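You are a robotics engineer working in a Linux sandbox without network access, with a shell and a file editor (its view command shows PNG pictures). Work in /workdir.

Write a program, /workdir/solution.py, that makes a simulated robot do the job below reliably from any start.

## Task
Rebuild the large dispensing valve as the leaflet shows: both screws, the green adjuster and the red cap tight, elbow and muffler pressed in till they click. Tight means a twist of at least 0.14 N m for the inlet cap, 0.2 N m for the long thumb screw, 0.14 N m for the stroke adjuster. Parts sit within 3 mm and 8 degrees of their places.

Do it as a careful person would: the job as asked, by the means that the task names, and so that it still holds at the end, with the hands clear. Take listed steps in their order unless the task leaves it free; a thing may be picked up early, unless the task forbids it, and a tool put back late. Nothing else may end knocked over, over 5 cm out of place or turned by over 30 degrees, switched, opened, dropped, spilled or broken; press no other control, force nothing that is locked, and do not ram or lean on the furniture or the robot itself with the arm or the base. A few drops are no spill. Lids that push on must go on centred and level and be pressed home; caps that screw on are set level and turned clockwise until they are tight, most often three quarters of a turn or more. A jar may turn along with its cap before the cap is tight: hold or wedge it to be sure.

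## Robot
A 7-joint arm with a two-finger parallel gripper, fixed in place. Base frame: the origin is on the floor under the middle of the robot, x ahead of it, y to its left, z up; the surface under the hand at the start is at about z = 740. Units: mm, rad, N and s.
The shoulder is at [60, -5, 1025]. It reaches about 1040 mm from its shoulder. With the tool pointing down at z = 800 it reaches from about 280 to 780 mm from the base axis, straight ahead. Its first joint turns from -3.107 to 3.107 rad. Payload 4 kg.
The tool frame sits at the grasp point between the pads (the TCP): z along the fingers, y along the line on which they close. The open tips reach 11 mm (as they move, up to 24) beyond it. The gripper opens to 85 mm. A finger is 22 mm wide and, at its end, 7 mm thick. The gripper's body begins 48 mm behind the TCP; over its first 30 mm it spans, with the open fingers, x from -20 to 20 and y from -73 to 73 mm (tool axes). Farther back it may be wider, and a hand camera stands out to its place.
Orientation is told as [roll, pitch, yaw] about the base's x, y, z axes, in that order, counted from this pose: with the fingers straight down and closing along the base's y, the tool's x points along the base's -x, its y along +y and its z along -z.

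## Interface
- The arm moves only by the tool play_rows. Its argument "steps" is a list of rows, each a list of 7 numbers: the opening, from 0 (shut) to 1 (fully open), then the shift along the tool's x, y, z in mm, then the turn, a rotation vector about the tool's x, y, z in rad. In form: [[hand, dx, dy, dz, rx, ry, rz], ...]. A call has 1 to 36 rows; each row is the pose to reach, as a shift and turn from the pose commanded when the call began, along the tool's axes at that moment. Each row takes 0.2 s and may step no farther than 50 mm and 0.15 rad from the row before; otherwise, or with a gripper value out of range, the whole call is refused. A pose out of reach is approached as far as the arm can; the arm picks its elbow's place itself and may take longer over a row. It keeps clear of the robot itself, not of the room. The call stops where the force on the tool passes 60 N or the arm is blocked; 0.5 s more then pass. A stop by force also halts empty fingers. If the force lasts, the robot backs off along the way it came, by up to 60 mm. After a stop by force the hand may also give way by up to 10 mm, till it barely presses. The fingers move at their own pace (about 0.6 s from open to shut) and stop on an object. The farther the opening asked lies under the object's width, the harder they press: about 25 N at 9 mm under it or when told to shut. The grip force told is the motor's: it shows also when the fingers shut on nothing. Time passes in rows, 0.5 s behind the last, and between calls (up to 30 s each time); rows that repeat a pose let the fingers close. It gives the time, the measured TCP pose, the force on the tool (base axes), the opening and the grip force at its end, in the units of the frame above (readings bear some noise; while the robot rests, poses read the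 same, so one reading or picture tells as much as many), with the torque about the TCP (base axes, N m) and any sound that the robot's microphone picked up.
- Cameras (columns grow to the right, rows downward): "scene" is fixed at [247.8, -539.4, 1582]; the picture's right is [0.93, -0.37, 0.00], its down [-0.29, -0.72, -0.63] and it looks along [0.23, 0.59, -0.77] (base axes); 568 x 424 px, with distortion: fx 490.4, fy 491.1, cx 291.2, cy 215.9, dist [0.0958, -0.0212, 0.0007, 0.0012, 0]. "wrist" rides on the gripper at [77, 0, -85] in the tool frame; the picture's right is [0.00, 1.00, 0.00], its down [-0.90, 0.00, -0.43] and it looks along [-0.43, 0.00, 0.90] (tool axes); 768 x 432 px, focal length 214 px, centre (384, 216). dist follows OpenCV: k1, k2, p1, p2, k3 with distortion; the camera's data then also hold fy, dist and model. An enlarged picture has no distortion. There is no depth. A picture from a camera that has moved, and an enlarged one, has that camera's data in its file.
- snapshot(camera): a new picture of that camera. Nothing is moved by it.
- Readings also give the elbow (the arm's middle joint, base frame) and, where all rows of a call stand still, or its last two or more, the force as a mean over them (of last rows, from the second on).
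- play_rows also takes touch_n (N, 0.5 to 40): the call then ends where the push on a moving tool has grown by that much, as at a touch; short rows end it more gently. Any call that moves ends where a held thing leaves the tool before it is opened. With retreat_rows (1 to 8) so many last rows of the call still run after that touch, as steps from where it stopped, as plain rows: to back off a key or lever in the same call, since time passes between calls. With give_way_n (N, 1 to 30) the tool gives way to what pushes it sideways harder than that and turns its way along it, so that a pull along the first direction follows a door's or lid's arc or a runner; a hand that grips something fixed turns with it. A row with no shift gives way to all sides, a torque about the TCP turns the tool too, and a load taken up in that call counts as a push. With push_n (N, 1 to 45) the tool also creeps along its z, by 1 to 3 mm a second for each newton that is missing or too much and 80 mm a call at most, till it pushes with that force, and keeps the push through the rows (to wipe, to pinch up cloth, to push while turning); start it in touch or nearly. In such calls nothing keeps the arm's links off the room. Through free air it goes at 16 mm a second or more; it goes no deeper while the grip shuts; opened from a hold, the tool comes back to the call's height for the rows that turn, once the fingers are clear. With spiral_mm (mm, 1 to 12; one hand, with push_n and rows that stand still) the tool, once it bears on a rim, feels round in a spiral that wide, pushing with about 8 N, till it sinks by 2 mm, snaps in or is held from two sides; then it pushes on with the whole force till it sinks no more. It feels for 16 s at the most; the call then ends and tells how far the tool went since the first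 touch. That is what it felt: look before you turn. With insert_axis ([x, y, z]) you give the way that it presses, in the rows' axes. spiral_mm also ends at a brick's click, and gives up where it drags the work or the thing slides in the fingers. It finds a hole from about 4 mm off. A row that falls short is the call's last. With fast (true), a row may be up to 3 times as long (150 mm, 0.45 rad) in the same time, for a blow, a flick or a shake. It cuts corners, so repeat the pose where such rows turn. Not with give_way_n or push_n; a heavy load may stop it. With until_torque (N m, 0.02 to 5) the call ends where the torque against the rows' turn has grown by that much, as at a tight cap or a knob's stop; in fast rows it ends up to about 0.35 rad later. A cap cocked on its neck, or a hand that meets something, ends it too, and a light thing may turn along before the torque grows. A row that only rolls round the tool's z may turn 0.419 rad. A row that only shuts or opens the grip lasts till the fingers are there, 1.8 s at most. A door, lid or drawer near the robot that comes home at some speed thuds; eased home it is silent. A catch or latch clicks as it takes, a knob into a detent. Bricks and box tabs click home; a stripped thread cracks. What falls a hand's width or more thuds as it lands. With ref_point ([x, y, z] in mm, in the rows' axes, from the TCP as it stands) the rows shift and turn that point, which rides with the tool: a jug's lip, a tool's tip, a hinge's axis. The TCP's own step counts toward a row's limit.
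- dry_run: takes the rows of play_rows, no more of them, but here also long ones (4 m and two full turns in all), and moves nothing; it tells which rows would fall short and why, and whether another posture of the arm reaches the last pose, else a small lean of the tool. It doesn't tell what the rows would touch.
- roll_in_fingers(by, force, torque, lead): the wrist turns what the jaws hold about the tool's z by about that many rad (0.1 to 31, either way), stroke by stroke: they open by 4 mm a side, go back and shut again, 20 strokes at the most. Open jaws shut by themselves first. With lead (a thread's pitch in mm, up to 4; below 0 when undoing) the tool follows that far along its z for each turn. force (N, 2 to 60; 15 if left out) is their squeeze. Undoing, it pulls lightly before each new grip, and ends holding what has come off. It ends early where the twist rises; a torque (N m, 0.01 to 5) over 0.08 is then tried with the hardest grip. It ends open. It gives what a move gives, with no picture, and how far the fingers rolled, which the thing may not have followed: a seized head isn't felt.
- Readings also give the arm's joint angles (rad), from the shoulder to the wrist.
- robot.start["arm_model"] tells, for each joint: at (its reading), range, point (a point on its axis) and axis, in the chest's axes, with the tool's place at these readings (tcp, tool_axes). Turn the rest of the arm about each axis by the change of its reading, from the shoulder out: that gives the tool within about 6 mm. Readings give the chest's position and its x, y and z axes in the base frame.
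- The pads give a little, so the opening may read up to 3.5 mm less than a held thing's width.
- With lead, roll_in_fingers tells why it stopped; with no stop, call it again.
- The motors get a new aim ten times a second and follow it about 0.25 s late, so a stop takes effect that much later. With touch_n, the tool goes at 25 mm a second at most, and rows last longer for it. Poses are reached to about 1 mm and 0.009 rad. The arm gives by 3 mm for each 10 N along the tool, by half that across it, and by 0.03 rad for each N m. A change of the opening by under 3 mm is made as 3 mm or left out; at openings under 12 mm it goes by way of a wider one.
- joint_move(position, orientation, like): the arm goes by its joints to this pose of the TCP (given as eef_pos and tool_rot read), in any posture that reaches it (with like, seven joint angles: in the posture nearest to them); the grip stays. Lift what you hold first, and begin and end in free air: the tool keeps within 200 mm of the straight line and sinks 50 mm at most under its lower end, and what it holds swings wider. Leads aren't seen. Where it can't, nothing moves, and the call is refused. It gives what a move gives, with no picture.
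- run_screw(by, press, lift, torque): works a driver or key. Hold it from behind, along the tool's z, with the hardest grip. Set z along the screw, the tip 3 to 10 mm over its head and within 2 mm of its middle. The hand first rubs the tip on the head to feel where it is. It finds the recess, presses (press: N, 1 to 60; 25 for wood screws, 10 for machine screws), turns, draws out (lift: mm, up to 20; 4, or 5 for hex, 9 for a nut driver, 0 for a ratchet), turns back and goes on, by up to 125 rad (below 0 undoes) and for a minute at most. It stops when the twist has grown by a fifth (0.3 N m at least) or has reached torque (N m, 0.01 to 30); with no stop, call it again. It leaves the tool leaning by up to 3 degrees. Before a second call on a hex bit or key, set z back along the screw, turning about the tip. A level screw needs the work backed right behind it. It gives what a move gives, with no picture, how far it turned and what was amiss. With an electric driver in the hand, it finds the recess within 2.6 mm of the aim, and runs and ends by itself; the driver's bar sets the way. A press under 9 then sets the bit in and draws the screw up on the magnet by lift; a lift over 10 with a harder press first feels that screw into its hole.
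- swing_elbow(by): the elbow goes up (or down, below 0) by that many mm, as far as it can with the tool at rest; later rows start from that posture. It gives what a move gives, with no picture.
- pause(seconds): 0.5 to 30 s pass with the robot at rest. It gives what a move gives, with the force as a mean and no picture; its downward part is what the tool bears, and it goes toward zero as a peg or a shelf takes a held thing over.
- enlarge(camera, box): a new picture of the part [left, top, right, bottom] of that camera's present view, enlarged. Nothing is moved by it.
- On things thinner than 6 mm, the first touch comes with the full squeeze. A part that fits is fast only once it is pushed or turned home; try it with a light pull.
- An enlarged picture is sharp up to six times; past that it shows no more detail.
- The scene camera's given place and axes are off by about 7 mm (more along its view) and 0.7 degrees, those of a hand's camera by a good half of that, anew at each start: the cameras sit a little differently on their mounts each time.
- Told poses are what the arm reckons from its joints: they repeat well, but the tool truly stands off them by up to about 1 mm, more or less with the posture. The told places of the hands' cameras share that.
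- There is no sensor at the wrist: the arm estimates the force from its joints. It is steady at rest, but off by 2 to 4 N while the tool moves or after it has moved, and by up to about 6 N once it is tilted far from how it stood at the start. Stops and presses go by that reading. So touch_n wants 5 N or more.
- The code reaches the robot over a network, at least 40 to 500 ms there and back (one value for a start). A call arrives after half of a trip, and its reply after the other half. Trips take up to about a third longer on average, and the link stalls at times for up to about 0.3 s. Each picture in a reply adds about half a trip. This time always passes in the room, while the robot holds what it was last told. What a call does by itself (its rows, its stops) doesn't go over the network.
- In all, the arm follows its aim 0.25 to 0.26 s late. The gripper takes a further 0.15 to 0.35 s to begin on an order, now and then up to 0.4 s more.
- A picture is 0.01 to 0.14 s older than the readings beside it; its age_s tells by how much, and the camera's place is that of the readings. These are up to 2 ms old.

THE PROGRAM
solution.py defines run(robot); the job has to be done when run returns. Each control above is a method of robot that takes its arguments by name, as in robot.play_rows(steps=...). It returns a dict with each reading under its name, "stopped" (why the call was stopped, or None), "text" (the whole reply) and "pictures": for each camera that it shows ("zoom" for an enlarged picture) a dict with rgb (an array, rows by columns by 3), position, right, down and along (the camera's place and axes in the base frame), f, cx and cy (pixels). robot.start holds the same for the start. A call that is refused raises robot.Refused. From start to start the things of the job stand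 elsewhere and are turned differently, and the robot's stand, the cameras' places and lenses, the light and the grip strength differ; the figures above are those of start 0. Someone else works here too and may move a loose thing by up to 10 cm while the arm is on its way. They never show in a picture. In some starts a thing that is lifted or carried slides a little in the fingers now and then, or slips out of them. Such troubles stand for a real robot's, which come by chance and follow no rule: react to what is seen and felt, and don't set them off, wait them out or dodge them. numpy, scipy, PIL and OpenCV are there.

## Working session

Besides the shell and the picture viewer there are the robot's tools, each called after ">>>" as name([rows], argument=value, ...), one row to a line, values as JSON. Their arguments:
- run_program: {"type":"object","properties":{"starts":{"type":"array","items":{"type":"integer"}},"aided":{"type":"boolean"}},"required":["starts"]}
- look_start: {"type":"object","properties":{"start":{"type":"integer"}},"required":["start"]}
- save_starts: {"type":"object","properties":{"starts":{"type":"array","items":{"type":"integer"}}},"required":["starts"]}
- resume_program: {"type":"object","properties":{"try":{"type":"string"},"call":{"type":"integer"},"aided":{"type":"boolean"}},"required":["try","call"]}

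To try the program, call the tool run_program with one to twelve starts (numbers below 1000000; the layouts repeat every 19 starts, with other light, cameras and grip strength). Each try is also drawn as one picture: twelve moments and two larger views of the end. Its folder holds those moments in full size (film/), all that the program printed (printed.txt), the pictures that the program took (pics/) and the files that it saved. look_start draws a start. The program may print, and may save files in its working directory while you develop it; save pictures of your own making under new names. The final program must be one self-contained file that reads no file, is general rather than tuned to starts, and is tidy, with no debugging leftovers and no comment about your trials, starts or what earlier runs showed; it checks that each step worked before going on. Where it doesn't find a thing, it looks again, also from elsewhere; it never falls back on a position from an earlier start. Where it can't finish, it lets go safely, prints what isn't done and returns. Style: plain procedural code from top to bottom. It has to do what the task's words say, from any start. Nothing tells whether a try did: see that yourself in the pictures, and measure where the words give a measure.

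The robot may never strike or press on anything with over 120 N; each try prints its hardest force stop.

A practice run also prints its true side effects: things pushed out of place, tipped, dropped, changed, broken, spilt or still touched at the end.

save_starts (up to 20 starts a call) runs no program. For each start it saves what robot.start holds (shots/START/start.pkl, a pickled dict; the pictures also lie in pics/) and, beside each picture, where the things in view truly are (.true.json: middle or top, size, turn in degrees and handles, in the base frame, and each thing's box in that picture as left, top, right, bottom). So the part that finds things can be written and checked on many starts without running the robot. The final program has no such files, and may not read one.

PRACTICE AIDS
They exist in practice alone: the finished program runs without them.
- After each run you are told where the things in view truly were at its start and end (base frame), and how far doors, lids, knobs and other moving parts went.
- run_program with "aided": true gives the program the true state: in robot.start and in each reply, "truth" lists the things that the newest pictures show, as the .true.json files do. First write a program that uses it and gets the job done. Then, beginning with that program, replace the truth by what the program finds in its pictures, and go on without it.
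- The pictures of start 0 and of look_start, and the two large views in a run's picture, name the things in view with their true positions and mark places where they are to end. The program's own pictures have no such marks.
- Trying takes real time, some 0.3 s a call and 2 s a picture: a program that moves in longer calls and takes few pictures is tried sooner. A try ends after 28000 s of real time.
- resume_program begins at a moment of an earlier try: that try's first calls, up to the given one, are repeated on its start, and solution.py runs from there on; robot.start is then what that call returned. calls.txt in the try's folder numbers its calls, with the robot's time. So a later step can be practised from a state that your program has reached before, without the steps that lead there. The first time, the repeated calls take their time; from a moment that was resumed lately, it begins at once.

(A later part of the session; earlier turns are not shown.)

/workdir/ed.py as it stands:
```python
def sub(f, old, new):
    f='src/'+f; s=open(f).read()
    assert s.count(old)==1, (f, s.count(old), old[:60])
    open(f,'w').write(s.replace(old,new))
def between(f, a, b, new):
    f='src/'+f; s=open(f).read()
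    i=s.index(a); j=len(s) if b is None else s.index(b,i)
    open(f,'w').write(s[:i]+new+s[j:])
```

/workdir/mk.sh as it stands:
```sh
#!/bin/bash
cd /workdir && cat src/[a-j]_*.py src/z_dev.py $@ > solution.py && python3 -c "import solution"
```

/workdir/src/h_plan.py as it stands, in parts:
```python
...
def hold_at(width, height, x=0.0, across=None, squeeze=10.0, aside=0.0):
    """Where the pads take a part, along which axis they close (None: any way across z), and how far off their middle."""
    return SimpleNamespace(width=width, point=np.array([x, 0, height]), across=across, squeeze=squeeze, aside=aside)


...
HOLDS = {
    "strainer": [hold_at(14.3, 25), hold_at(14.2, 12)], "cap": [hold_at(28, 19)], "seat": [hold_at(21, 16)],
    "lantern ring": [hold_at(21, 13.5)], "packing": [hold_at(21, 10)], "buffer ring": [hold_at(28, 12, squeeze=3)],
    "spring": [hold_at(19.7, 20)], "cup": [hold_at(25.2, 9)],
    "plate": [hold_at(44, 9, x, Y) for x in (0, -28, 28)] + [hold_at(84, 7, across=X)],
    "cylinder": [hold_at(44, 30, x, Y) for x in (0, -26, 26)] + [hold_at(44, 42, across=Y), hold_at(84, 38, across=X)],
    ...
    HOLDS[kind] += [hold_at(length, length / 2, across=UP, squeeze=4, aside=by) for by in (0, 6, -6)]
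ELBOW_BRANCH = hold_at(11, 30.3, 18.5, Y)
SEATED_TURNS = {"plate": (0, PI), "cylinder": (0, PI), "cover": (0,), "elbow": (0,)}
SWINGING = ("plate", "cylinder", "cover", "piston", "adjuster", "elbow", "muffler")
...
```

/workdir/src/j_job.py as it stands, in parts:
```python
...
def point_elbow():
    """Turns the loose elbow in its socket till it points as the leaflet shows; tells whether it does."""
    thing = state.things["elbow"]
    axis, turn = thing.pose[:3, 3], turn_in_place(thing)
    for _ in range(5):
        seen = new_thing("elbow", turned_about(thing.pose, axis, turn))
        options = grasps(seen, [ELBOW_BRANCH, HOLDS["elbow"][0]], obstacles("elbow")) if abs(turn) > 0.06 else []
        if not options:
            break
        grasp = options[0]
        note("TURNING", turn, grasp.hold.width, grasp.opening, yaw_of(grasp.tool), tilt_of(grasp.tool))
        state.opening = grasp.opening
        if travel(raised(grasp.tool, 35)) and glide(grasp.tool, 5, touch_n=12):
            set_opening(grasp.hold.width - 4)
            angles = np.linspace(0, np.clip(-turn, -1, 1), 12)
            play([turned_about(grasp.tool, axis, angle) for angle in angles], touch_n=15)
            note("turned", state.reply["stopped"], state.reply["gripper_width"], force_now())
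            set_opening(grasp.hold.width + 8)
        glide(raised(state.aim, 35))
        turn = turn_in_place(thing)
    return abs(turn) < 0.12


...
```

>>> run_program(starts=[200,201,202,203], aided=true)

```text
start 200: the program ran to its end; ended at 375 s after 175 calls; force stops 0; side effects: none; picture: runs/033_start200/film.png
truly, at the start (base frame, mm): carbide seat middle [404.0, -22.0, 749.0], turned -5.0 degrees; lantern ring middle [716.0, 382.0, 747.0], turned -124.0 degrees; stem packing middle [464.0, 281.0, 746.0], turned 58.0 degrees; isolator plate middle [408.0, 66.0, 746.0], turned -136.0 degrees; air cylinder middle [353.0, -152.0, 767.0], turned -145.0 degrees; buffer ring middle [308.0, 10.0, 746.0], turned -57.0 degrees; closing spring middle [510.0, 181.0, 753.0], turned -94.0 degrees; spring cup middle [361.0, 283.0, 745.0], turned -156.0 degrees; cylinder cover middle [492.0, -247.0, 755.0], turned -123.0 degrees; inlet strainer middle [654.0, 51.0, 754.0], turned -45.0 degrees; needle piston middle [455.0, -87.0, 754.0], turned 3.0 degrees; inlet cap middle [481.0, 337.0, 755.0], turned 170.0 degrees; long thumb screw middle [618.0, -138.0, 803.0], turned -90.0 degrees; long thumb screw middle [618.0, -262.0, 803.0], turned -90.0 degrees; stroke adjuster middle [653.0, 108.0, 751.0], turned -143.0 degrees; air elbow middle [554.0, 356.0, 746.0], turned -133.0 degrees
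truly, at the end (base frame, mm): carbide seat middle [404.0, -22.0, 749.0], turned -5.0 degrees; lantern ring middle [716.0, 382.0, 747.0], turned -124.0 degrees; stem packing middle [464.0, 281.0, 746.0], turned 58.0 degrees; isolator plate middle [518.0, 31.0, 818.0], turned -90.0 degrees; air cylinder middle [518.0, 31.0, 851.0], turned 90.0 degrees; buffer ring middle [308.0, 10.0, 746.0], turned -57.0 degrees; closing spring middle [510.0, 181.0, 753.0], turned -94.0 degrees; spring cup middle [361.0, 283.0, 745.0], turned -156.0 degrees; cylinder cover middle [518.0, -4.0, 886.0], turned -90.0 degrees; inlet strainer middle [654.0, 51.0, 754.0], turned -45.0 degrees; needle piston middle [455.0, -87.0, 754.0], turned 3.0 degrees; inlet cap middle [481.0, 337.0, 755.0], turned 170.0 degrees; long thumb screw middle [618.0, -138.0, 803.0], turned -90.0 degrees; long thumb screw middle [518.0, -5.0, 869.0], turned -164.0 degrees; stroke adjuster middle [653.0, 108.0, 751.0], turned -143.0 degrees; air elbow middle [524.0, -39.0, 903.0], turned -91.0 degrees
[ 115] stock {'strainer': 0.27, 'piston': 0.27} missing []
[ 253] TURNING twist 0.13
[ 293] TURNING 0.16 25.40 49.40 -4.55 0.00
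done 6

start 201: the program ran to its end; ended at 462 s after 190 calls; force stops 0; side effects: none; picture: runs/033_start201/film.png
truly, at the start (base frame, mm): carbide seat middle [370.0, 82.0, 749.0], turned 80.0 degrees; lantern ring middle [323.0, 16.0, 747.0], turned -11.0 degrees; stem packing middle [491.0, 318.0, 746.0], turned -16.0 degrees; isolator plate middle [347.0, -132.0, 746.0], turned -122.0 degrees; air cylinder middle [629.0, -22.0, 767.0], turned -34.0 degrees; buffer ring middle [350.0, 289.0, 746.0], turned 171.0 degrees; closing spring middle [720.0, 289.0, 753.0], turned -133.0 degrees; spring cup middle [537.0, 395.0, 745.0], turned -5.0 degrees; cylinder cover middle [514.0, -123.0, 755.0], turned 85.0 degrees; inlet strainer middle [571.0, -112.0, 754.0], turned 23.0 degrees; needle piston middle [400.0, -264.0, 754.0], turned -142.0 degrees; inlet cap middle [416.0, 31.0, 755.0], turned -105.0 degrees; long thumb screw middle [618.0, -138.0, 803.0], turned -90.0 degrees; long thumb screw middle [618.0, -262.0, 803.0], turned -90.0 degrees; stroke adjuster middle [565.0, 270.0, 751.0], turned -160.0 degrees; air elbow middle [674.0, 158.0, 746.0], turned -62.0 degrees
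truly, at the end (base frame, mm): carbide seat middle [370.0, 82.0, 749.0], turned 80.0 degrees; lantern ring middle [323.0, 16.0, 747.0], turned -11.0 degrees; stem packing middle [491.0, 318.0, 746.0], turned -16.0 degrees; isolator plate middle [518.0, 30.0, 818.0], turned 90.0 degrees; air cylinder middle [518.0, 31.0, 851.0], turned -90.0 degrees; buffer ring middle [350.0, 289.0, 746.0], turned 171.0 degrees; closing spring middle [720.0, 289.0, 753.0], turned -133.0 degrees; spring cup middle [537.0, 395.0, 745.0], turned -5.0 degrees; cylinder cover middle [518.0, -4.0, 886.0], turned -90.0 degrees; inlet strainer middle [571.0, -112.0, 754.0], turned 23.0 degrees; needle piston middle [400.0, -264.0, 754.0], turned -142.0 degrees; inlet cap middle [416.0, 31.0, 755.0], turned -105.0 degrees; long thumb screw middle [518.0, -5.0, 869.0], turned -162.0 degrees; long thumb screw middle [618.0, -262.0, 803.0], turned -90.0 degrees; stroke adjuster middle [565.0, 270.0, 751.0], turned -160.0 degrees; air elbow middle [524.0, -39.0, 903.0], turned -90.0 degrees
[ 129] stock {'piston': 0.28} missing []
[ 306] TURNING twist -0.15
[ 371] TURNING -0.11 25.40 49.40 -1.68 0.00
done 6

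start 202: the program ran to its end; ended at 590 s after 238 calls; force stops 0; side effects: none; picture: runs/033_start202/film.png
truly, at the start (base frame, mm): carbide seat middle [513.0, 146.0, 749.0], turned -102.0 degrees; lantern ring middle [460.0, 75.0, 747.0], turned -25.0 degrees; stem packing middle [617.0, 71.0, 746.0], turned -124.0 degrees; isolator plate middle [404.0, -62.0, 746.0], turned 40.0 degrees; air cylinder middle [411.0, -381.0, 767.0], turned -136.0 degrees; buffer ring middle [630.0, -161.0, 746.0], turned -6.0 degrees; closing spring middle [664.0, -15.0, 753.0], turned 89.0 degrees; spring cup middle [412.0, 188.0, 745.0], turned -173.0 degrees; cylinder cover middle [555.0, -321.0, 755.0], turned 51.0 degrees; inlet strainer middle [599.0, 136.0, 754.0], turned -19.0 degrees; needle piston middle [472.0, -203.0, 754.0], turned -61.0 degrees; inlet cap middle [503.0, 234.0, 755.0], turned 178.0 degrees; long thumb screw middle [668.0, -238.0, 803.0], turned -90.0 degrees; long thumb screw middle [668.0, -362.0, 803.0], turned -90.0 degrees; stroke adjuster middle [615.0, 323.0, 751.0], turned 61.0 degrees; air elbow middle [453.0, 245.0, 746.0], turned -34.0 degrees
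truly, at the end (base frame, mm): carbide seat middle [513.0, 146.0, 749.0], turned -102.0 degrees; lantern ring middle [460.0, 75.0, 747.0], turned -25.0 degrees; stem packing middle [617.0, 71.0, 746.0], turned -124.0 degrees; isolator plate middle [568.0, -69.0, 818.0], turned -90.0 degrees; air cylinder middle [568.0, -69.0, 851.0], turned -90.0 degrees; closing spring middle [664.0, -15.0, 753.0], turned 89.0 degrees; spring cup middle [381.0, 182.0, 745.0], turned 157.0 degrees; cylinder cover middle [568.0, -104.0, 886.0], turned -90.0 degrees; inlet strainer middle [599.0, 136.0, 754.0], turned -19.0 degrees; needle piston middle [472.0, -203.0, 754.0], turned -61.0 degrees; inlet cap middle [503.0, 234.0, 755.0], turned 178.0 degrees; long thumb screw middle [586.0, -288.0, 748.0], turned 22.0 degrees; long thumb screw middle [568.0, -105.0, 869.0], turned -145.0 degrees; stroke adjuster middle [615.0, 323.0, 751.0], turned 61.0 degrees; air elbow middle [574.0, -139.0, 903.0], turned -90.0 degrees; exhaust muffler middle [568.0, -169.0, 908.0], turned -146.0 degrees
[ 135] stock {'piston': 0.29} missing []
[ 292] TURNING twist 0.70
[ 312] travel cut stopped in row 5: the held thing left the tool; the commanded pose is now the measured one (489.68683076939084, 2.567865110346167) [
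[ 312] LOST elbow 15.60 stopped in row 5: the held thing left the tool; the commanded pose is now the measured one thud
[ 357] travel cut stopped in row 20: the held thing left the tool; the commanded pose is now the measured one (1.3523854126610038, 0.00124582545044955
[ 357] LOST elbow 12.70 stopped in row 20: the held thing left the tool; the commanded pose is now the measured one thud
[ 469] TURNING 0.68 25.40 49.40 -4.03 0.00
done 6

start 203: the program ran to its end; ended at 633 s after 231 calls; force stops 0; side effects: none; picture: runs/033_start203/film.png
truly, at the start (base frame, mm): carbide seat middle [669.0, 324.0, 749.0], turned -86.0 degrees; lantern ring middle [517.0, 267.0, 747.0], turned -56.0 degrees; stem packing middle [497.0, 96.0, 746.0], turned 3.0 degrees; isolator plate middle [463.0, -93.0, 746.0], turned 104.0 degrees; air cylinder middle [723.0, 68.0, 767.0], turned 2.0 degrees; buffer ring middle [622.0, 330.0, 746.0], turned -174.0 degrees; closing spring middle [455.0, 153.0, 753.0], turned 164.0 degrees; spring cup middle [649.0, 229.0, 745.0], turned -179.0 degrees; cylinder cover middle [584.0, -78.0, 755.0], turned -128.0 degrees; inlet strainer middle [472.0, 314.0, 754.0], turned -40.0 degrees; needle piston middle [437.0, -183.0, 754.0], turned 170.0 degrees; inlet cap middle [596.0, 282.0, 755.0], turned -83.0 degrees; long thumb screw middle [718.0, -88.0, 803.0], turned -90.0 degrees; long thumb screw middle [718.0, -212.0, 803.0], turned -90.0 degrees; stroke adjuster middle [699.0, 160.0, 751.0], turned -22.0 degrees; air elbow middle [776.0, 345.0, 746.0], turned 168.0 degrees
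truly, at the end (base frame, mm): carbide seat middle [669.0, 324.0, 749.0], turned -86.0 degrees; lantern ring middle [517.0, 267.0, 747.0], turned -56.0 degrees; stem packing middle [497.0, 96.0, 746.0], turned 3.0 degrees; isolator plate middle [618.0, 80.0, 818.0], turned 90.0 degrees; air cylinder middle [618.0, 80.0, 851.0], turned -90.0 degrees; buffer ring middle [622.0, 330.0, 746.0], turned -174.0 degrees; closing spring middle [455.0, 153.0, 753.0], turned 164.0 degrees; spring cup middle [649.0, 229.0, 745.0], turned -179.0 degrees; cylinder cover middle [618.0, 46.0, 886.0], turned -90.0 degrees; inlet strainer middle [472.0, 314.0, 754.0], turned -40.0 degrees; needle piston middle [437.0, -183.0, 754.0], turned 170.0 degrees; inlet cap middle [596.0, 282.0, 755.0], turned -83.0 degrees; long thumb screw middle [618.0, 45.0, 869.0], turned -177.0 degrees; long thumb screw middle [600.0, -168.0, 748.0], turned -127.0 degrees; stroke adjuster middle [699.0, 160.0, 751.0], turned -22.0 degrees; air elbow middle [624.0, 10.0, 903.0], turned -94.0 degrees
[ 142] stock {} missing []
[ 304] TURNING twist 0.70
[ 322] travel cut None (7.684573192986444, 0.01319875681300892) [0.4, 1.27, 0.84, 0.98, 0.14, 1.09, -1.69] <[711.11, -191.38, 836.21] [1.6691, -1.6691
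[ 339] travel cut again stopped in row 3: the arm was blocked; the commanded pose is now the measured one (49.37821445778143, 0.07683998841206477) [0.
[ 339] LOST elbow 11.60 stopped in row 3: the arm was blocked; the commanded pose is now the measured one None
[ 398] travel cut None (6.479946427491772, 0.008462636878136422) [0.46, 1.35, 1.08, 0.99, -0.13, 1.1, -1.54] <[711.11, -191.47, 837.16] [1.6691, -1.66
[ 440] SPIRAL None short 7.15 off [-3.39, 2.43] [0.3, -1.3, 6.4]
[ 465] SPIRAL stopped in row 3: it sank and bears again, or is held from two sides; the commanded pose is now the measured one short -3.12 off [-0.85,
[ 513] TURNING 0.75 25.40 32.40 -3.96 -0.20
done 6
```

```bash
cd /workdir && for s in 202 203; do echo == $s; grep -v "truth\|checkpoint" runs/033_start$s/log.txt | sed -n '/plan second screw/,$p' | cut -c1-250; done; grep -h "turn\b\|turned\|TURNING" -A1 runs/033_start20[01]/log.txt | cut -c1-150
```

```text
== 202
[ 258] plan second screw pick 24.80 -3.77 0.20 48.80 put cover [567.44, -102.58, 933.5] 1.57 0.20
[ 263] refit screw [0.37] moved [-0.54, -0.49, 0.0] up 1.00
[ 268] closed second screw -0.40 off [-0.12, -0.44, -0.05] [-0.4, -1.3, 1.1]
[ 270] lifted [-0.6, 0.3, 0.0]
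[ 273] grip screw [0.41, 0.41] [0.54, 0.94, 0.47, 0.0] [0.54, 0.97, 0.48, 0.0] 
[ 277] host 0.55 [-0.03, -0.81, 0.0] aim error [-0.37, -0.81, -0.09]
[ 287] lowered second screw short -0.09 off [0.53, 0.69] [-0.2, 0.9, 2.6] None
[ 292] check second screw e 0.37 c 0.85 off [0.3, 0.2, 0.23] -0.00
[ 292] TURNING twist 0.70
[ 292] plan elbow pick 25.40 -2.18 -0.65 32.40 put tall rack [661.96, -217.41, 809.87] 1.57 0.92
[ 301] refit elbow [0.43] moved [1.37, 0.39, 0.0] up -0.00
[ 307] closed elbow 0.20 off [0.65, 0.5, 0.87] [0.7, 0.8, 2.1]
[ 308] lifted [0.3, 0.6, 0.5]
[ 308] tight travel -5.98 -5.17
[ 312] travel cut stopped in row 5: the held thing left the tool; the commanded pose is now the measured one (489.68683076939084, 2.567865110346167) [0.6, 0.99, 0.06, 0.93, 0.08, 1.75, 0.23] <[661.96, -216.54, 837.66] [1.6664, -1.6664, 0.8316]> time_
eef_pos: [490.9, 240.1, 882.5]
tool_rot: [0.002, -0.539, -2.351]
contact_force: [-0.6, 0.4, 1.8]
ft_torque: [-0.1, -0.5, -0.19]
gripper_width: 15.6
finger_force: 0.1
joint angles: [0.599, 0.991, 0.059, 0.929, 0.075, 1.749, 0.232]
elbow: [354.0, 194.0, 1255.1]
joints allow a turn about the tool's z of: [3.84, -3.142]
chest position: [-0.1, 0.2, 1024.8]
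chest axes: [[1.0, 0.0, 0.0], [0.0, 1.0, 0.0], [0.0, 0.0, 1.0]]
heard: thud
stopped in row 5: the held thing left the tool; the commanded pose is now the measured one
[ 312] LOST elbow 15.60 stopped in row 5: the held thing left the tool; the commanded pose is now the measured one thud
[ 316] on table elbow []
[ 322] on table elbow [([433.0, 158.0, 746.0], 0.41), ([432.0, 158.0, 746.0], 0.17), ([437.0, 161.0, 746.0], 0.13)]
[ 328] refit elbow [0.49] moved [1.22, 0.21, -0.0] up -0.00
[ 328] found again elbow <[444.66, 135.77, 746.5] [-1.5149, -0.4889, 0.4889]> 0.41
[ 328] plan elbow pick 25.40 -0.95 -0.65 49.40 put tall rack [661.96, -217.41, 809.87] 1.57 0.92
[ 334] refit elbow [0.38, 0.33, 0.09, 0.05, 0.05, 0.07, 0.3, 0.22] moved [-0.09, 0.59, -0.0] up 0.00
[ 343] closed elbow 0.20 off [0.21, -0.03, 0.17] [-0.3, 1.0, 1.8]
[ 345] lifted [-0.9, 0.7, 0.8]
[ 345] tight travel -5.98 -5.17
[ 357] travel cut stopped in row 20: the held thing left the tool; the commanded pose is now the measured one (1.3523854126610038, 0.0012458254504495532) [0.54, 1.35, 1.2, 1.26, -0.28, 0.92, -1.4] <[661.96, -217.24, 836.72] [1.6705, -1.6705, 0.8274]>
eef_pos: [663.1, -217.3, 836.0]
tool_rot: [-0.002, 0.92, 1.569]
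contact_force: [0.3, 1.1, 0.3]
ft_torque: [-0.18, -0.2, -0.16]
gripper_width: 12.7
finger_force: 0.1
joint angles: [0.541, 1.346, 1.204, 1.257, -0.284, 0.915, -1.401]
elbow: [418.0, 203.8, 1113.1]
joints allow a turn about the tool's z of: [2.094, -5.236]
chest position: [-0.1, 0.2, 1024.8]
chest axes: [[1.0, 0.0, 0.0], [0.0, 1.0, 0.0], [0.0, 0.0, 1.0]]
heard: thud
stopped in row 20: the held thing left the tool; the commanded pose is now the measured one
[ 357] LOST elbow 12.70 stopped in row 20: the held thing left the tool; the commanded pose is now the measured one thud
[ 358] tight travel -3.67 0.77
[ 363] on table elbow [([625.0, -260.0, 746.0], 0.47), ([624.0, -260.0, 746.0], 0.19), ([634.0, -259.0, 746.0], 0.16)]
[ 367] refit elbow [0.52] moved [0.2, -0.56, 0.0] up -0.00
[ 367] found again elbow <[630.65, -285.25, 746.5] [0.0199, -2.2124, -2.2124]> 0.47
[ 367] plan elbow pick 37 0.02 -0.50 61 put None [394.35, -334.35, 767.82] -3.93 -0.50
[ 380] refit elbow [0.46] moved [-0.4, 1.04, -0.0] up 0.00
[ 385] closed elbow 0.20 off [-0.07, 0.33, -0.62] [-0.3, -2.2, 1.7]
[ 387] lifted [-1.2, 0.0, -0.1]
[ 396] set down [0.0, -0.1, 0.79] [-1.1, 0.2, 3.5]
[ 399] plan elbow pick 25.40 -2.36 0.92 49.40 put low rack [661.34, 173.7, 790.32] 1.57 -0.65
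[ 405] refit elbow [0.53] moved [-0.13, -0.42, 0.0] up -0.00
[ 411] closed elbow 0.20 off [-0.27, -0.48, 0.35] [-2.1, -0.4, 1.7]
[ 412] lifted [-1.8, -0.5, 1.2]
[ 421] grip elbow [0.47, 0.47] [0.54, -0.09, -0.35, 0.0] [0.53, -0.09, -0.35, 0.0] 
[ 426] host 0.60 [-0.024, 0.081, 0.014] aim error [0.1, -0.6, -0.21]
[ 428] lowered elbow short 1.19 off [0.4, -0.0] [-3.3, -0.2, 3.3] None
[ 431] plan elbow pick 25.40 -1.57 0.00 49.40 put cover [572.06, -137.2, 932.22] -4.02 0.00
[ 439] refit elbow [0.54] moved [0.63, -1.74, -0.0] up 1.00
[ 445] closed elbow 0.20 off [-0.22, 0.47, 0.03] [-0.7, 0.8, 2.0]
[ 446] lifted [-1.8, -1.2, -0.8]
[ 454] grip elbow [0.43, 0.44] [0.34, -0.27, -0.33, -0.0] [0.34, -0.27, -0.33, -0.0] 
[ 458] host 0.49 [0.32, -0.37, -0.0] aim error [-0.21, 0.4, 0.03]
[ 460] lowered elbow short -0.87 off [0.39, 0.7] [-1.1, 2.4, 1.9] None
[ 466] check elbow e 0.34 c 0.87 off [0.49, -0.71, 0.08] 0.00
[ 469] turn 0.68 [0.74, -0.77, 0.08]
[ 469] TURNING 0.68 25.40 49.40 -4.03 0.00
[ 482] turned None 25.60 [-1.8, 0.8, 1.9]
[ 486] turn 0.03 [0.04, -0.85, 0.09]
[ 498] press elbow [0.6, -0.72, -2.97] [-2.4, 1.0, 20.4] None snap
[ 501] check elbow e 0.54 c 0.98 off [0.002, -0.061, -0.059] 0.01
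[ 501] plan muffler pick 17.10 -3.17 0.00 41.10 put None [395.0, -323.5, 767.28] 1.57 -0.00
[ 511] refit muffler [0.61] moved [1.05, 0.34, -0.0] up -0.00
[ 516] closed muffler -0.70 off [-0.41, 0.71, 0.32] [-0.4, 0.2, 2.5]
[ 518] lifted [-0.8, -0.6, 1.0]
[ 528] set down [1.34, -0.13, 0.5] [0.5, 0.0, 3.1]
[ 531] plan muffler pick 17.10 -1.57 -0.65 41.10 put cover [553.57, -184.79, 929.0] -2.36 0.92
[ 539] refit muffler [0.38, 0.3, 0.12, 0.04, 0.31, 0.1] moved [1.34, 0.68, -0.0] up -0.00
[ 548] closed muffler -0.30 off [-0.12, -0.53, -0.1] [2.2, 1.9, 0.7]
[ 549] lifted [-0.2, 0.1, 0.3]
[ 554] grip muffler [0.47, 0.53] [-0.29, -0.35, -0.14, -0.0] [-0.3, -0.37, -0.14, -0.02] 
[ 558] host 0.35 [0.135, 0.088, 0.002] aim error [0.11, -0.32, -0.52]
[ 561] lowered muffler short -0.52 off [-0.189, 0.182] [-1.8, -1.0, 4.7] None
[ 570] check muffler e 0.71 c 0.85 off [-0.08, 0.26, -0.09] 0.00
[ 581] press muffler [0.92, -2.22, -4.97] [-1.2, -3.1, 18.0] None snap
[ 584] check muffler e 0.70 c 0.77 off [0.44, 0.53, -0.21] -0.00
== 203
[ 265] plan second screw pick 24.80 -3.14 0.00 48.80 put cover [617.95, 43.75, 933.9] -4.71 -0.00
[ 271] refit screw [0.34] moved [0.55, -0.13, 0.0] up 1.00
[ 278] closed second screw 0.00 off [0.11, 0.62, 0.49] [-0.4, 0.0, -0.5]
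[ 280] lifted [0.6, -0.2, -2.0]
[ 284] grip screw [0.44, 0.49] [-0.21, 0.22, 0.17, -0.0] [-0.21, 0.03, 0.03, -0.04] 
[ 288] host 0.56 [0.01, -0.78, -0.0] aim error [0.3, -0.12, -0.02]
[ 298] lowered second screw short -0.32 off [0.2, 1.28] [-0.7, 0.5, -0.6] None
[ 304] check second screw e 0.38 c 0.89 off [0.48, 0.54, -0.03] -0.00
[ 304] TURNING twist 0.70
[ 304] plan elbow pick 25.40 1.35 -0.65 35.40 put tall rack [711.11, -191.74, 809.87] 1.57 0.92
[ 310] refit elbow [0.43] moved [-0.13, -0.59, -0.0] up 0.00
[ 316] closed elbow 0.30 off [-0.24, 0.73, 0.37] [0.6, -0.7, -0.5]
[ 317] lifted [0.3, 0.6, -0.5]
[ 322] travel cut None (7.684573192986444, 0.01319875681300892) [0.4, 1.27, 0.84, 0.98, 0.14, 1.09, -1.69] <[711.11, -191.38, 836.21] [1.6691, -1.6691, 0.8288]> time_s: 321.7
eef_pos: [714.9, -184.7, 835.9]
tool_rot: [-0.002, 0.916, 1.581]
contact_force: [0.9, 8.5, -1.7]
ft_torque: [0.26, 0.0, 0.45]
gripper_width: 25.7
finger_force: 21.2
joint angles: [0.398, 1.272, 0.836, 0.976, 0.143, 1.086, -1.688]
elbow: [435.1, 149.1, 1144.1]
joints allow a turn about the tool's z of: [1.745, -5.061]
chest position: [0.0, -0.1, 1024.8]
chest axes: [[1.0, 0.0, -0.0001], [0.0, 1.0, -0.0001], [0.0001, 0.0001, 1.0]]
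[ 322] tight travel -4.50 -2.29
[ 330] unwound [-0.06, 0.07, -0.06, 1.62, 0.0, 1.46, -0.0] <[400.2, 0.6, 1100.3] [3.1396, 0.0056, 0.0031]> None
[ 330] tight travel -5.79 -5.00
[ 339] travel cut again stopped in row 3: the arm was blocked; the commanded pose is now the measured one (49.37821445778143, 0.07683998841206477) [0.24, 1.13, 0.37, 0.97, 0.7, 1.22, -1.97] <[711.11, -191.38, 836.21] [1.6691, -1.6691, 0.8288]> time_s
eef_pos: [716.1, -195.0, 885.2]
tool_rot: [-0.087, 0.979, 1.491]
contact_force: [-7.2, 6.0, 3.0]
ft_torque: [-0.18, 0.15, 0.11]
gripper_width: 11.6
finger_force: 2.9
joint angles: [0.239, 1.129, 0.372, 0.97, 0.696, 1.215, -1.97]
elbow: [432.1, 84.9, 1201.9]
joints allow a turn about the tool's z of: [1.745, -5.236]
chest position: [-0.4, -0.1, 1024.8]
chest axes: [[1.0, 0.0, 0.0003], [0.0, 1.0, -0.0001], [-0.0003, 0.0001, 1.0]]
stops so far: 1
stopped in row 3: the arm was blocked; the commanded pose is now the measured one
[ 339] LOST elbow 11.60 stopped in row 3: the arm was blocked; the commanded pose is now the measured one None
[ 346] on table elbow [([657.0, -183.0, 746.0], 0.34), ([658.0, -184.0, 746.0], 0.14)]
[ 350] refit elbow [0.46] moved [0.33, -0.8, 0.0] up -0.00
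[ 350] found again elbow <[642.27, -204.12, 746.5] [-1.5423, 0.3499, -0.3499]> 0.34
[ 350] plan elbow pick 13 -2.02 0.50 37 put None [559.78, -126.96, 769.08] -4.20 0.50
[ 361] refit elbow [0.55] moved [-0.43, 0.24, -0.0] up -0.00
[ 367] closed elbow -0.10 off [0.84, 0.12, -0.48] [-0.5, -0.3, -0.1]
[ 369] lifted [-0.7, -1.1, -1.5]
[ 379] set down [0.89, -0.43, 0.93] [-1.8, 2.6, 1.1]
[ 382] plan elbow pick 25.40 -4.20 -0.65 49.40 put tall rack [711.11, -191.74, 809.87] 1.57 0.92
[ 386] refit elbow [0.41] moved [0.31, -2.07, -0.0] up -0.00
[ 392] closed elbow 0.30 off [0.24, -0.19, 0.27] [0.3, -0.1, -0.5]
[ 393] lifted [0.4, -0.5, -1.1]
[ 398] travel cut None (6.479946427491772, 0.008462636878136422) [0.46, 1.35, 1.08, 0.99, -0.13, 1.1, -1.54] <[711.11, -191.47, 837.16] [1.6691, -1.6691, 0.8288]> time_s: 397.9
eef_pos: [708.1, -185.8, 836.3]
tool_rot: [0.012, 0.922, 1.576]
contact_force: [-11.4, 11.2, -0.1]
ft_torque: [0.15, 0.19, 0.01]
gripper_width: 25.7
finger_force: 20.9
joint angles: [0.464, 1.351, 1.082, 0.99, -0.133, 1.098, -1.543]
elbow: [432.1, 177.0, 1111.0]
joints allow a turn about the tool's z of: [1.745, -5.061]
chest position: [-0.4, 0.0, 1024.8]
chest axes: [[1.0, 0.0001, 0.0003], [-0.0001, 1.0, -0.0002], [-0.0003, 0.0002, 1.0]]
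stops so far: 1
[ 398] tight travel -5.75 -3.37
[ 408] unwound [0.01, 0.07, 0.02, 1.62, 0.0, 1.46, 0.01] <[399.8, -0.6, 1100.0] [3.1396, 0.0056, -0.0031]> None
[ 408] tight travel -5.79 -5.00
[ 416] grip elbow [0.36, 0.39] [0.52, 1.06, -0.38, 0.0] [0.34, 1.18, -0.41, -0.1] 
[ 420] host 0.64 [0.001, 0.009, -0.0] aim error [-0.09, 0.23, 0.45]
[ 423] lowered elbow short 13.45 off [-0.29, -0.87] [-1.0, 2.0, 0.4] None
[ 440] SPIRAL None short 7.15 off [-3.39, 2.43] [0.3, -1.3, 6.4]
[ 444] grip elbow [0.35, 0.34] [-0.53, -2.58, 0.9, 0.0] [-0.54, -2.55, 0.88, -0.05] 
[ 448] host 0.75 [0.0, 0.005, 0.0] aim error [0.35, -0.03, -0.64]
[ 451] lowered elbow short 7.48 off [1.15, -1.23] [-1.0, 3.6, -0.4] None
[ 465] SPIRAL stopped in row 3: it sank and bears again, or is held from two sides; the commanded pose is now the measured one short -3.12 off [-0.85, -5.43] [-0.8, 1.2, 0.6]
[ 469] plan elbow pick 25.40 -1.57 -0.50 49.40 put cover [628.27, 6.11, 930.05] -4.01 -0.50
[ 478] refit elbow [0.54] moved [-0.11, -0.72, -0.0] up 1.00
[ 485] closed elbow 0.30 off [-0.35, -0.1, 0.34] [-0.8, 1.1, -0.5]
[ 486] lifted [-0.4, 1.4, -2.1]
[ 486] tight travel -6.11 -5.44
[ 496] grip elbow [0.42, 0.44] [-0.17, -0.21, -0.11, -0.0] [-0.18, -0.22, -0.1, -0.01] 
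[ 500] host 0.60 [-0.43, -0.37, -0.02] aim error [-0.35, -0.07, -0.45]
[ 503] lowered elbow short -0.35 off [0.15, 0.33] [-1.0, 1.0, 1.3] None
[ 509] check elbow e 0.34 c 0.87 off [0.02, -0.71, 0.06] -0.00
[ 513] turn 0.75 [0.27, -1.0, 0.19]
[ 513] TURNING 0.75 25.40 32.40 -3.96 -0.20
[ 527] turned None 25.70 [0.7, 0.6, -1.0]
[ 532] turn -0.05 [-0.06, -0.52, 0.34]
[ 545] press elbow [1.16, -0.85, -3.21] [-2.2, -2.1, 14.0] None snap
[ 548] check elbow e 0.48 c 0.96 off [-0.07, -0.11, 0.21] -0.01
[ 548] plan muffler pick 17.10 -2.33 0.00 41.10 put None [554.36, -129.98, 767.28] -4.20 0.00
[ 560] refit muffler [0.57] moved [-0.051, -0.071, -0.0] up -0.00
[ 566] closed muffler -0.30 off [-0.45, -0.03, 1.12] [-0.2, -1.2, -0.9]
[ 568] lifted [-0.2, 0.2, -2.0]
[ 578] set down [-0.53, -0.27, 0.4] [-0.9, 0.8, -0.6]
[ 582] plan muffler pick 17.10 -4.20 0.65 41.10 put cover [617.94, -40.51, 929.04] 1.57 -0.92
[ 585] refit muffler [0.69] moved [-2.57, -1.44, 0.0] up -0.00
[ 592] closed muffler -0.30 off [-0.08, -0.59, -0.8] [-0.2, 2.6, -2.5]
[ 593] lifted [-1.4, 2.5, -3.8]
[ 598] grip muffler [0.64, 0.64] [0.39, 0.0, -0.92, 0.0] [0.39, -0.0, -0.94, 0.01] 
[ 603] host 0.48 [-0.013, -0.082, -0.009] aim error [-0.37, -0.21, -0.16]
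[ 606] lowered muffler short -1.06 off [-0.066, -0.009] [-1.0, 0.0, 1.0] None
[ 612] check muffler e 0.76 c 0.80 off [-0.04, -0.15, 0.49] 0.00
[ 623] press muffler [1.36, -2.35, -4.81] [-1.3, -1.6, 12.4] None snap
[ 626] check muffler e 0.76 c 0.78 off [-0.14, -0.16, 0.32] -0.00
[ 253] TURNING twist 0.13
[ 253] plan elbow pick 25.40 -0.75 0.65 35.40 put cover [526.49, -60.09, 922.93] -4.58 -0.92
--
[ 293] turn 0.16 [0.39, -0.09, 0.07]
[ 293]    truth elbow [-0.02, -0.43, 0.37] tilt 0 yaw -81.00
[ 293] TURNING 0.16 25.40 49.40 -4.55 0.00
[ 304] turned None 25.60 [0.9, -2.0, -2.2]
[ 308] turn -0.01 [-0.15, -0.33, 0.09]
[ 308]    truth elbow [0.44, -0.17, 0.36] tilt 0 yaw -90.00
--
[ 306] TURNING twist -0.15
[ 306] plan elbow pick 25.40 -2.66 0.00 49.40 put None [504.04, -210.77, 766.39] -4.35 0.00
--
[ 371] turn -0.11 [0.23, 0.09, 0.01]
[ 371]    truth elbow [-0.04, 0.54, 0.43] tilt 0 yaw -96.00
[ 371] TURNING -0.11 25.40 49.40 -1.68 0.00
[ 388] turned None 25.70 [0.6, -0.1, -1.7]
[ 398] turn 0.04 [0.6, -0.56, 0.19]
[ 398]    truth elbow [0.56, 1.24, 0.26] tilt 0 yaw -90.00
```

```bash
cd /workdir && cat > e1.py <<'E'
from ed import *
sub('h_plan.py','ELBOW_BRANCH = hold_at(11, 30.3, 18.5, Y)\n','')
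sub('j_job.py','[ELBOW_BRANCH, HOLDS["elbow"][0]]','HOLDS["elbow"][:1]')
sub('j_job.py','if abs(turn) > 0.06 else []','if abs(turn) > 0.055 else []')
E
PYTHONPATH=. python3 e1.py && ./mk.sh && grep -n "^FAST\|^STRESS" solution.py; df -h /workdir | tail -1
```

```text
2129:FAST, STOP, RESUME = False, None, None
2166:STRESS, DRAGS = False, {'cap': ['elbow'], 'seat': ['muffler'], 'plate': ['piston']}
/dev/vda        252G  8.8G   73G  11% /
```

>>> run_program(starts=[209,211,213,214,215,216,217])

```text
start 209: the program ran to its end; ended at 1467 s after 442 calls; force stops 0; side effects: none; picture: runs/034_start209/film.png
truly, at the start (base frame, mm): carbide seat middle [512.0, 265.0, 749.0], turned -171.0 degrees; lantern ring middle [531.0, -117.0, 747.0], turned -157.0 degrees; stem packing middle [322.0, 54.0, 746.0], turned 122.0 degrees; isolator plate middle [641.0, -69.0, 746.0], turned -3.0 degrees; air cylinder middle [353.0, -214.0, 767.0], turned 40.0 degrees; buffer ring middle [447.0, 218.0, 746.0], turned 150.0 degrees; closing spring middle [662.0, 15.0, 753.0], turned -165.0 degrees; spring cup middle [409.0, 49.0, 745.0], turned -129.0 degrees; cylinder cover middle [476.0, -241.0, 755.0], turned 113.0 degrees; inlet strainer middle [412.0, -65.0, 754.0], turned 67.0 degrees; needle piston middle [348.0, -97.0, 754.0], turned -165.0 degrees; inlet cap middle [674.0, 76.0, 755.0], turned 119.0 degrees; long thumb screw middle [618.0, -188.0, 803.0], turned -90.0 degrees; long thumb screw middle [618.0, -312.0, 803.0], turned -90.0 degrees; stroke adjuster middle [350.0, 227.0, 751.0], turned -42.0 degrees; air elbow middle [414.0, 110.0, 746.0], turned 109.0 degrees
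truly, at the end (base frame, mm): isolator plate middle [518.0, -20.0, 818.0], turned -89.0 degrees; air cylinder middle [518.0, -20.0, 851.0], turned -89.0 degrees; cylinder cover middle [518.0, -55.0, 885.0], turned -89.0 degrees; inlet cap middle [518.0, 62.0, 831.0], turned -5.0 degrees; long thumb screw middle [518.0, -55.0, 863.0], turned 167.0 degrees; long thumb screw middle [518.0, 15.0, 863.0], turned -179.0 degrees; stroke adjuster middle [518.0, -20.0, 917.0], turned -85.0 degrees; air elbow middle [525.0, -90.0, 903.0], turned -91.0 degrees; exhaust muffler middle [519.0, -120.0, 908.0], turned -101.0 degrees
[ 116] stock {'piston': 0.29} missing []
[ 569] travel cut stopped in row 5: the held thing left the tool; the commanded pose is now the measured one (210.69919377461605, 2.895623140457138) [
[ 569] LOST cover 34.00 stopped in row 5: the held thing left the tool; the commanded pose is now the measured one thud
[1282] travel cut stopped in row 9: the held thing left the tool; the commanded pose is now the measured one (0.5311369836990035, 0.004162603823757436
[1282] LOST elbow 15.20 stopped in row 9: the held thing left the tool; the commanded pose is now the measured one None
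[1344] SPIRAL stopped in row 3: it sank and bears again, or is held from two sides; the commanded pose is now the measured one short 1.69 off [-1.26, 
done 17

start 211: the program ran to its end; ended at 1660 s after 461 calls; force stops 0; side effects: none; picture: runs/034_start211/film.png
truly, at the start (base frame, mm): carbide seat middle [688.0, 340.0, 749.0], turned -142.0 degrees; lantern ring middle [424.0, 248.0, 747.0], turned 7.0 degrees; stem packing middle [497.0, 283.0, 746.0], turned -69.0 degrees; isolator plate middle [357.0, 81.0, 746.0], turned 174.0 degrees; air cylinder middle [517.0, -289.0, 767.0], turned 162.0 degrees; buffer ring middle [612.0, 21.0, 746.0], turned -176.0 degrees; closing spring middle [447.0, 59.0, 753.0], turned 74.0 degrees; spring cup middle [397.0, 201.0, 745.0], turned 2.0 degrees; cylinder cover middle [432.0, -179.0, 755.0], turned 150.0 degrees; inlet strainer middle [415.0, 298.0, 754.0], turned -141.0 degrees; needle piston middle [623.0, 92.0, 754.0], turned 128.0 degrees; inlet cap middle [615.0, -77.0, 755.0], turned -146.0 degrees; long thumb screw middle [618.0, -188.0, 803.0], turned -90.0 degrees; long thumb screw middle [618.0, -312.0, 803.0], turned -90.0 degrees; stroke adjuster middle [493.0, 153.0, 751.0], turned -162.0 degrees; air elbow middle [399.0, 141.0, 746.0], turned -27.0 degrees
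truly, at the end (base frame, mm): isolator plate middle [518.0, -20.0, 818.0], turned 90.0 degrees; air cylinder middle [518.0, -20.0, 851.0], turned 90.0 degrees; cylinder cover middle [519.0, -55.0, 885.0], turned -90.0 degrees; inlet cap middle [518.0, 62.0, 831.0], turned 127.0 degrees; long thumb screw middle [518.0, 15.0, 863.0], turned 162.0 degrees; long thumb screw middle [518.0, -55.0, 863.0], turned -179.0 degrees; stroke adjuster middle [519.0, -20.0, 917.0], turned 93.0 degrees; air elbow middle [525.0, -90.0, 903.0], turned -88.0 degrees; exhaust muffler middle [519.0, -120.0, 908.0], turned -122.0 degrees
[ 134] stock {'piston': 0.2} missing []
[ 665] travel cut stopped in row 8: the held thing left the tool; the commanded pose is now the measured one (283.4880957819405, 1.7041318260236284) [
[ 665] LOST spring 9.20 stopped in row 8: the held thing left the tool; the commanded pose is now the measured one thud
done 17

start 213: the program ran to its end; ended at 1586 s after 420 calls; force stops 0; side effects: none; picture: runs/034_start213/film.png
truly, at the start (base frame, mm): carbide seat middle [466.0, 156.0, 749.0], turned 54.0 degrees; lantern ring middle [566.0, 286.0, 747.0], turned 129.0 degrees; stem packing middle [834.0, 378.0, 746.0], turned -114.0 degrees; isolator plate middle [451.0, -90.0, 746.0], turned -32.0 degrees; air cylinder middle [592.0, -207.0, 767.0], turned 170.0 degrees; buffer ring middle [681.0, 73.0, 746.0], turned 148.0 degrees; closing spring middle [540.0, 415.0, 753.0], turned -140.0 degrees; spring cup middle [632.0, 419.0, 745.0], turned 94.0 degrees; cylinder cover middle [566.0, -45.0, 755.0], turned -91.0 degrees; inlet strainer middle [612.0, 337.0, 754.0], turned 19.0 degrees; needle piston middle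 [475.0, 62.0, 754.0], turned 71.0 degrees; inlet cap middle [666.0, 16.0, 755.0], turned -117.0 degrees; long thumb screw middle [718.0, -38.0, 803.0], turned -90.0 degrees; long thumb screw middle [718.0, -162.0, 803.0], turned -90.0 degrees; stroke adjuster middle [489.0, 313.0, 751.0], turned 131.0 degrees; air elbow middle [719.0, 224.0, 746.0], turned 31.0 degrees
truly, at the end (base frame, mm): isolator plate middle [618.0, 130.0, 818.0], turned -90.0 degrees; air cylinder middle [618.0, 131.0, 851.0], turned 90.0 degrees; cylinder cover middle [618.0, 96.0, 885.0], turned -90.0 degrees; inlet cap middle [618.0, 212.0, 831.0], turned 83.0 degrees; long thumb screw middle [618.0, 165.0, 863.0], turned 145.0 degrees; long thumb screw middle [618.0, 95.0, 863.0], turned 166.0 degrees; stroke adjuster middle [618.0, 131.0, 917.0], turned -86.0 degrees; air elbow middle [625.0, 61.0, 903.0], turned -89.0 degrees; exhaust muffler middle [618.0, 31.0, 908.0], turned -102.0 degrees; blue elbow middle [460.0, -290.0, 765.0], turned -90.0 degrees
[ 136] stock {} missing []
[ 610] LOST piston 4.60 stopped in row 3: the held thing left the tool; the commanded pose is now the measured one None
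[1469] TURNING 0.06 25.40 49.40 -1.51 0.00
done 17

start 214: the program ran to its end; ended at 1587 s after 421 calls; force stops 0; side effects: none; picture: runs/034_start214/film.png
truly, at the start (base frame, mm): carbide seat middle [395.0, 256.0, 749.0], turned -99.0 degrees; lantern ring middle [511.0, -165.0, 747.0], turned 155.0 degrees; stem packing middle [348.0, 205.0, 746.0], turned -90.0 degrees; isolator plate middle [716.0, -344.0, 746.0], turned 12.0 degrees; air cylinder middle [355.0, -209.0, 767.0], turned 32.0 degrees; buffer ring middle [583.0, 125.0, 746.0], turned -142.0 degrees; closing spring middle [461.0, 320.0, 753.0], turned 47.0 degrees; spring cup middle [310.0, 249.0, 745.0], turned -24.0 degrees; cylinder cover middle [393.0, -31.0, 755.0], turned -17.0 degrees; inlet strainer middle [600.0, 80.0, 754.0], turned 19.0 degrees; needle piston middle [537.0, -326.0, 754.0], turned 162.0 degrees; inlet cap middle [683.0, -20.0, 755.0], turned 178.0 degrees; long thumb screw middle [618.0, -188.0, 803.0], turned -90.0 degrees; long thumb screw middle [618.0, -312.0, 803.0], turned -90.0 degrees; stroke adjuster middle [627.0, 18.0, 751.0], turned 90.0 degrees; air elbow middle [416.0, 58.0, 746.0], turned -20.0 degrees
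truly, at the end (base frame, mm): isolator plate middle [518.0, -20.0, 818.0], turned 90.0 degrees; air cylinder middle [518.0, -20.0, 851.0], turned -90.0 degrees; cylinder cover middle [518.0, -55.0, 885.0], turned -90.0 degrees; inlet cap middle [518.0, 62.0, 831.0], turned 126.0 degrees; long thumb screw middle [518.0, 15.0, 863.0], turned 172.0 degrees; long thumb screw middle [518.0, -55.0, 863.0], turned 176.0 degrees; stroke adjuster middle [518.0, -20.0, 917.0], turned 38.0 degrees; air elbow middle [524.0, -90.0, 903.0], turned -88.0 degrees; exhaust muffler middle [518.0, -120.0, 908.0], turned 118.0 degrees
[ 138] stock {} missing []
done 17

start 215: the program ran to its end; ended at 998 s after 363 calls; force stops 0; side effects: none; picture: runs/034_start215/film.png
truly, at the start (base frame, mm): carbide seat middle [591.0, 189.0, 749.0], turned 87.0 degrees; lantern ring middle [672.0, 366.0, 747.0], turned -95.0 degrees; stem packing middle [391.0, 354.0, 746.0], turned -69.0 degrees; isolator plate middle [311.0, 77.0, 746.0], turned 34.0 degrees; air cylinder middle [472.0, -128.0, 767.0], turned 151.0 degrees; buffer ring middle [498.0, 332.0, 746.0], turned 54.0 degrees; closing spring middle [414.0, 271.0, 753.0], turned -175.0 degrees; spring cup middle [265.0, 258.0, 745.0], turned 112.0 degrees; cylinder cover middle [450.0, -26.0, 755.0], turned -4.0 degrees; inlet strainer middle [509.0, 229.0, 754.0], turned -150.0 degrees; needle piston middle [461.0, -274.0, 754.0], turned -79.0 degrees; inlet cap middle [462.0, 248.0, 755.0], turned 167.0 degrees; long thumb screw middle [568.0, -88.0, 803.0], turned -90.0 degrees; long thumb screw middle [568.0, -212.0, 803.0], turned -90.0 degrees; stroke adjuster middle [632.0, 89.0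, 751.0], turned 62.0 degrees; air elbow middle [331.0, 424.0, 746.0], turned -50.0 degrees
truly, at the end (base frame, mm): stem packing middle [467.0, 80.0, 817.0], turned 146.0 degrees; isolator plate middle [468.0, 80.0, 818.0], turned -90.0 degrees; air cylinder middle [377.0, -91.0, 766.0], turned -14.0 degrees; buffer ring middle [498.0, 332.0, 746.0], turned 54.0 degrees; closing spring middle [414.0, 271.0, 753.0], turned -175.0 degrees; spring cup middle [265.0, 258.0, 745.0], turned 112.0 degrees; cylinder cover middle [470.0, -186.0, 755.0], turned -137.0 degrees; needle piston middle [461.0, -274.0, 754.0], turned -79.0 degrees; inlet cap middle [468.0, 162.0, 831.0], turned 40.0 degrees; long thumb screw middle [568.0, -88.0, 803.0], turned -90.0 degrees; long thumb screw middle [568.0, -212.0, 803.0], turned -90.0 degrees; stroke adjuster middle [632.0, 89.0, 751.0], turned 62.0 degrees; air elbow middle [331.0, 424.0, 746.0], turned -50.0 degrees; exhaust muffler middle [460.0, 419.0, 749.0], turned -76.0 degrees
Stopped: the cylinder can't be found. Not done: cylinder, buffer ring, piston, spring, cup, cover, first screw, second screw, adjuster, elbow, muffler.
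[ 127] stock {'elbow': 0.29, 'piston': 0.24} missing []
[ 161] LOST strainer 4.80 None None
[ 484] travel cut stopped in row 4: the held thing left the tool; the commanded pose is now the measured one (173.2111479911728, 0.87918576164332) [0.
[ 484] LOST cylinder 33.60 stopped in row 4: the held thing left the tool; the commanded pose is now the measured one None
[ 534] travel cut stopped in row 4: the held thing left the tool; the commanded pose is now the measured one (44.80032016586304, 0.48510314214520467) 
[ 534] LOST cylinder 74.40 stopped in row 4: the held thing left the tool; the commanded pose is now the measured one None
[ 558] travel cut stopped in row 4: the held thing left the tool; the commanded pose is now the measured one (45.71287911906244, 0.530248346747471) [0
[ 558] LOST cylinder 74.40 stopped in row 4: the held thing left the tool; the commanded pose is now the measured one None
[ 594] NO PLAN cylinder
[ 879] stock {'piston': 0.24} missing ['cylinder']
[ 972] stock {} missing ['cylinder']
done 6

start 216: the program ran to its end; ended at 1599 s after 461 calls; force stops 0; side effects: none; picture: runs/034_start216/film.png
truly, at the start (base frame, mm): carbide seat middle [650.0, -33.0, 749.0], turned 69.0 degrees; lantern ring middle [459.0, -121.0, 747.0], turned -144.0 degrees; stem packing middle [427.0, 65.0, 746.0], turned -178.0 degrees; isolator plate middle [421.0, -302.0, 746.0], turned 50.0 degrees; air cylinder middle [453.0, -402.0, 767.0], turned -3.0 degrees; buffer ring middle [322.0, 197.0, 746.0], turned -127.0 degrees; closing spring middle [515.0, 187.0, 753.0], turned 138.0 degrees; spring cup middle [450.0, -28.0, 745.0], turned 132.0 degrees; cylinder cover middle [333.0, 63.0, 755.0], turned 76.0 degrees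; inlet strainer middle [399.0, 22.0, 754.0], turned -113.0 degrees; needle piston middle [374.0, -169.0, 754.0], turned 142.0 degrees; inlet cap middle [402.0, 245.0, 755.0], turned -141.0 degrees; long thumb screw middle [618.0, -188.0, 803.0], turned -90.0 degrees; long thumb screw middle [618.0, -312.0, 803.0], turned -90.0 degrees; stroke adjuster middle [461.0, 127.0, 751.0], turned 114.0 degrees; air elbow middle [532.0, 240.0, 746.0], turned -9.0 degrees
truly, at the end (base frame, mm): isolator plate middle [518.0, -20.0, 818.0], turned 90.0 degrees; air cylinder middle [518.0, -20.0, 851.0], turned -90.0 degrees; cylinder cover middle [517.0, -55.0, 885.0], turned -90.0 degrees; inlet cap middle [518.0, 62.0, 831.0], turned 94.0 degrees; long thumb screw middle [518.0, -55.0, 863.0], turned 159.0 degrees; long thumb screw middle [518.0, 15.0, 863.0], turned 178.0 degrees; stroke adjuster middle [518.0, -20.0, 917.0], turned -86.0 degrees; air elbow middle [523.0, -90.0, 903.0], turned -93.0 degrees; exhaust muffler middle [517.0, -120.0, 908.0], turned -98.0 degrees
[ 117] stock {'cylinder': 0.29} missing []
[ 407] LOST plate 34.00 stopped in row 3: the held thing left the tool; the commanded pose is now the measured one None
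[ 449] SPIRAL None short 5.18 off [-1.2, 1.28] [10.4, -12.6, 5.7]
[ 452] grip plate [0.58, 0.66] [-0.01, -0.0, -4.69, -0.0] [-0.06, 0.1, -5.08, -0.02] SLID
[ 718] SPIRAL None short 1.06 off [-1.73, 0.71] [4.0, -3.6, 3.8]
[1279] travel cut stopped in row 11: the held thing left the tool; the commanded pose is now the measured one (98.7940262995919, 0.9952852217181128) [
[1279] LOST adjuster 3.60 stopped in row 11: the held thing left the tool; the commanded pose is now the measured one None
[1490] TURNING -0.06 25.40 49.40 1.52 0.00
[1504] TURNING 0.06 25.40 49.40 -4.65 0.00
done 17

start 217: the program ran to its end; ended at 1659 s after 403 calls; force stops 0; side effects: none; picture: runs/034_start217/film.png
truly, at the start (base frame, mm): carbide seat middle [328.0, -18.0, 749.0], turned 13.0 degrees; lantern ring middle [430.0, 167.0, 747.0], turned 98.0 degrees; stem packing middle [330.0, -60.0, 746.0], turned 178.0 degrees; isolator plate middle [649.0, 72.0, 746.0], turned 141.0 degrees; air cylinder middle [494.0, -375.0, 767.0], turned -47.0 degrees; buffer ring middle [321.0, 196.0, 746.0], turned -161.0 degrees; closing spring middle [489.0, 159.0, 753.0], turned 121.0 degrees; spring cup middle [542.0, 220.0, 745.0], turned 71.0 degrees; cylinder cover middle [455.0, -230.0, 755.0], turned -99.0 degrees; inlet strainer middle [569.0, 315.0, 754.0], turned 159.0 degrees; needle piston middle [511.0, -115.0, 754.0], turned 90.0 degrees; inlet cap middle [399.0, 83.0, 755.0], turned 75.0 degrees; long thumb screw middle [618.0, -188.0, 803.0], turned -90.0 degrees; long thumb screw middle [618.0, -312.0, 803.0], turned -90.0 degrees; stroke adjuster middle [453.0, 271.0, 751.0], turned 84.0 degrees; air elbow middle [556.0, 97.0, 746.0], turned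 -97.0 degrees
truly, at the end (base frame, mm): isolator plate middle [518.0, -20.0, 818.0], turned 90.0 degrees; air cylinder middle [518.0, -20.0, 851.0], turned -90.0 degrees; cylinder cover middle [518.0, -55.0, 885.0], turned -90.0 degrees; inlet cap middle [518.0, 62.0, 831.0], turned -33.0 degrees; long thumb screw middle [518.0, 15.0, 863.0], turned 164.0 degrees; long thumb screw middle [518.0, -55.0, 863.0], turned 178.0 degrees; stroke adjuster middle [518.0, -20.0, 917.0], turned -91.0 degrees; air elbow middle [525.0, -90.0, 903.0], turned -90.0 degrees; exhaust muffler middle [519.0, -120.0, 908.0], turned -100.0 degrees
[ 139] stock {} missing []
[1562] TURNING 0.06 25.40 49.40 -4.65 0.00
done 17
```

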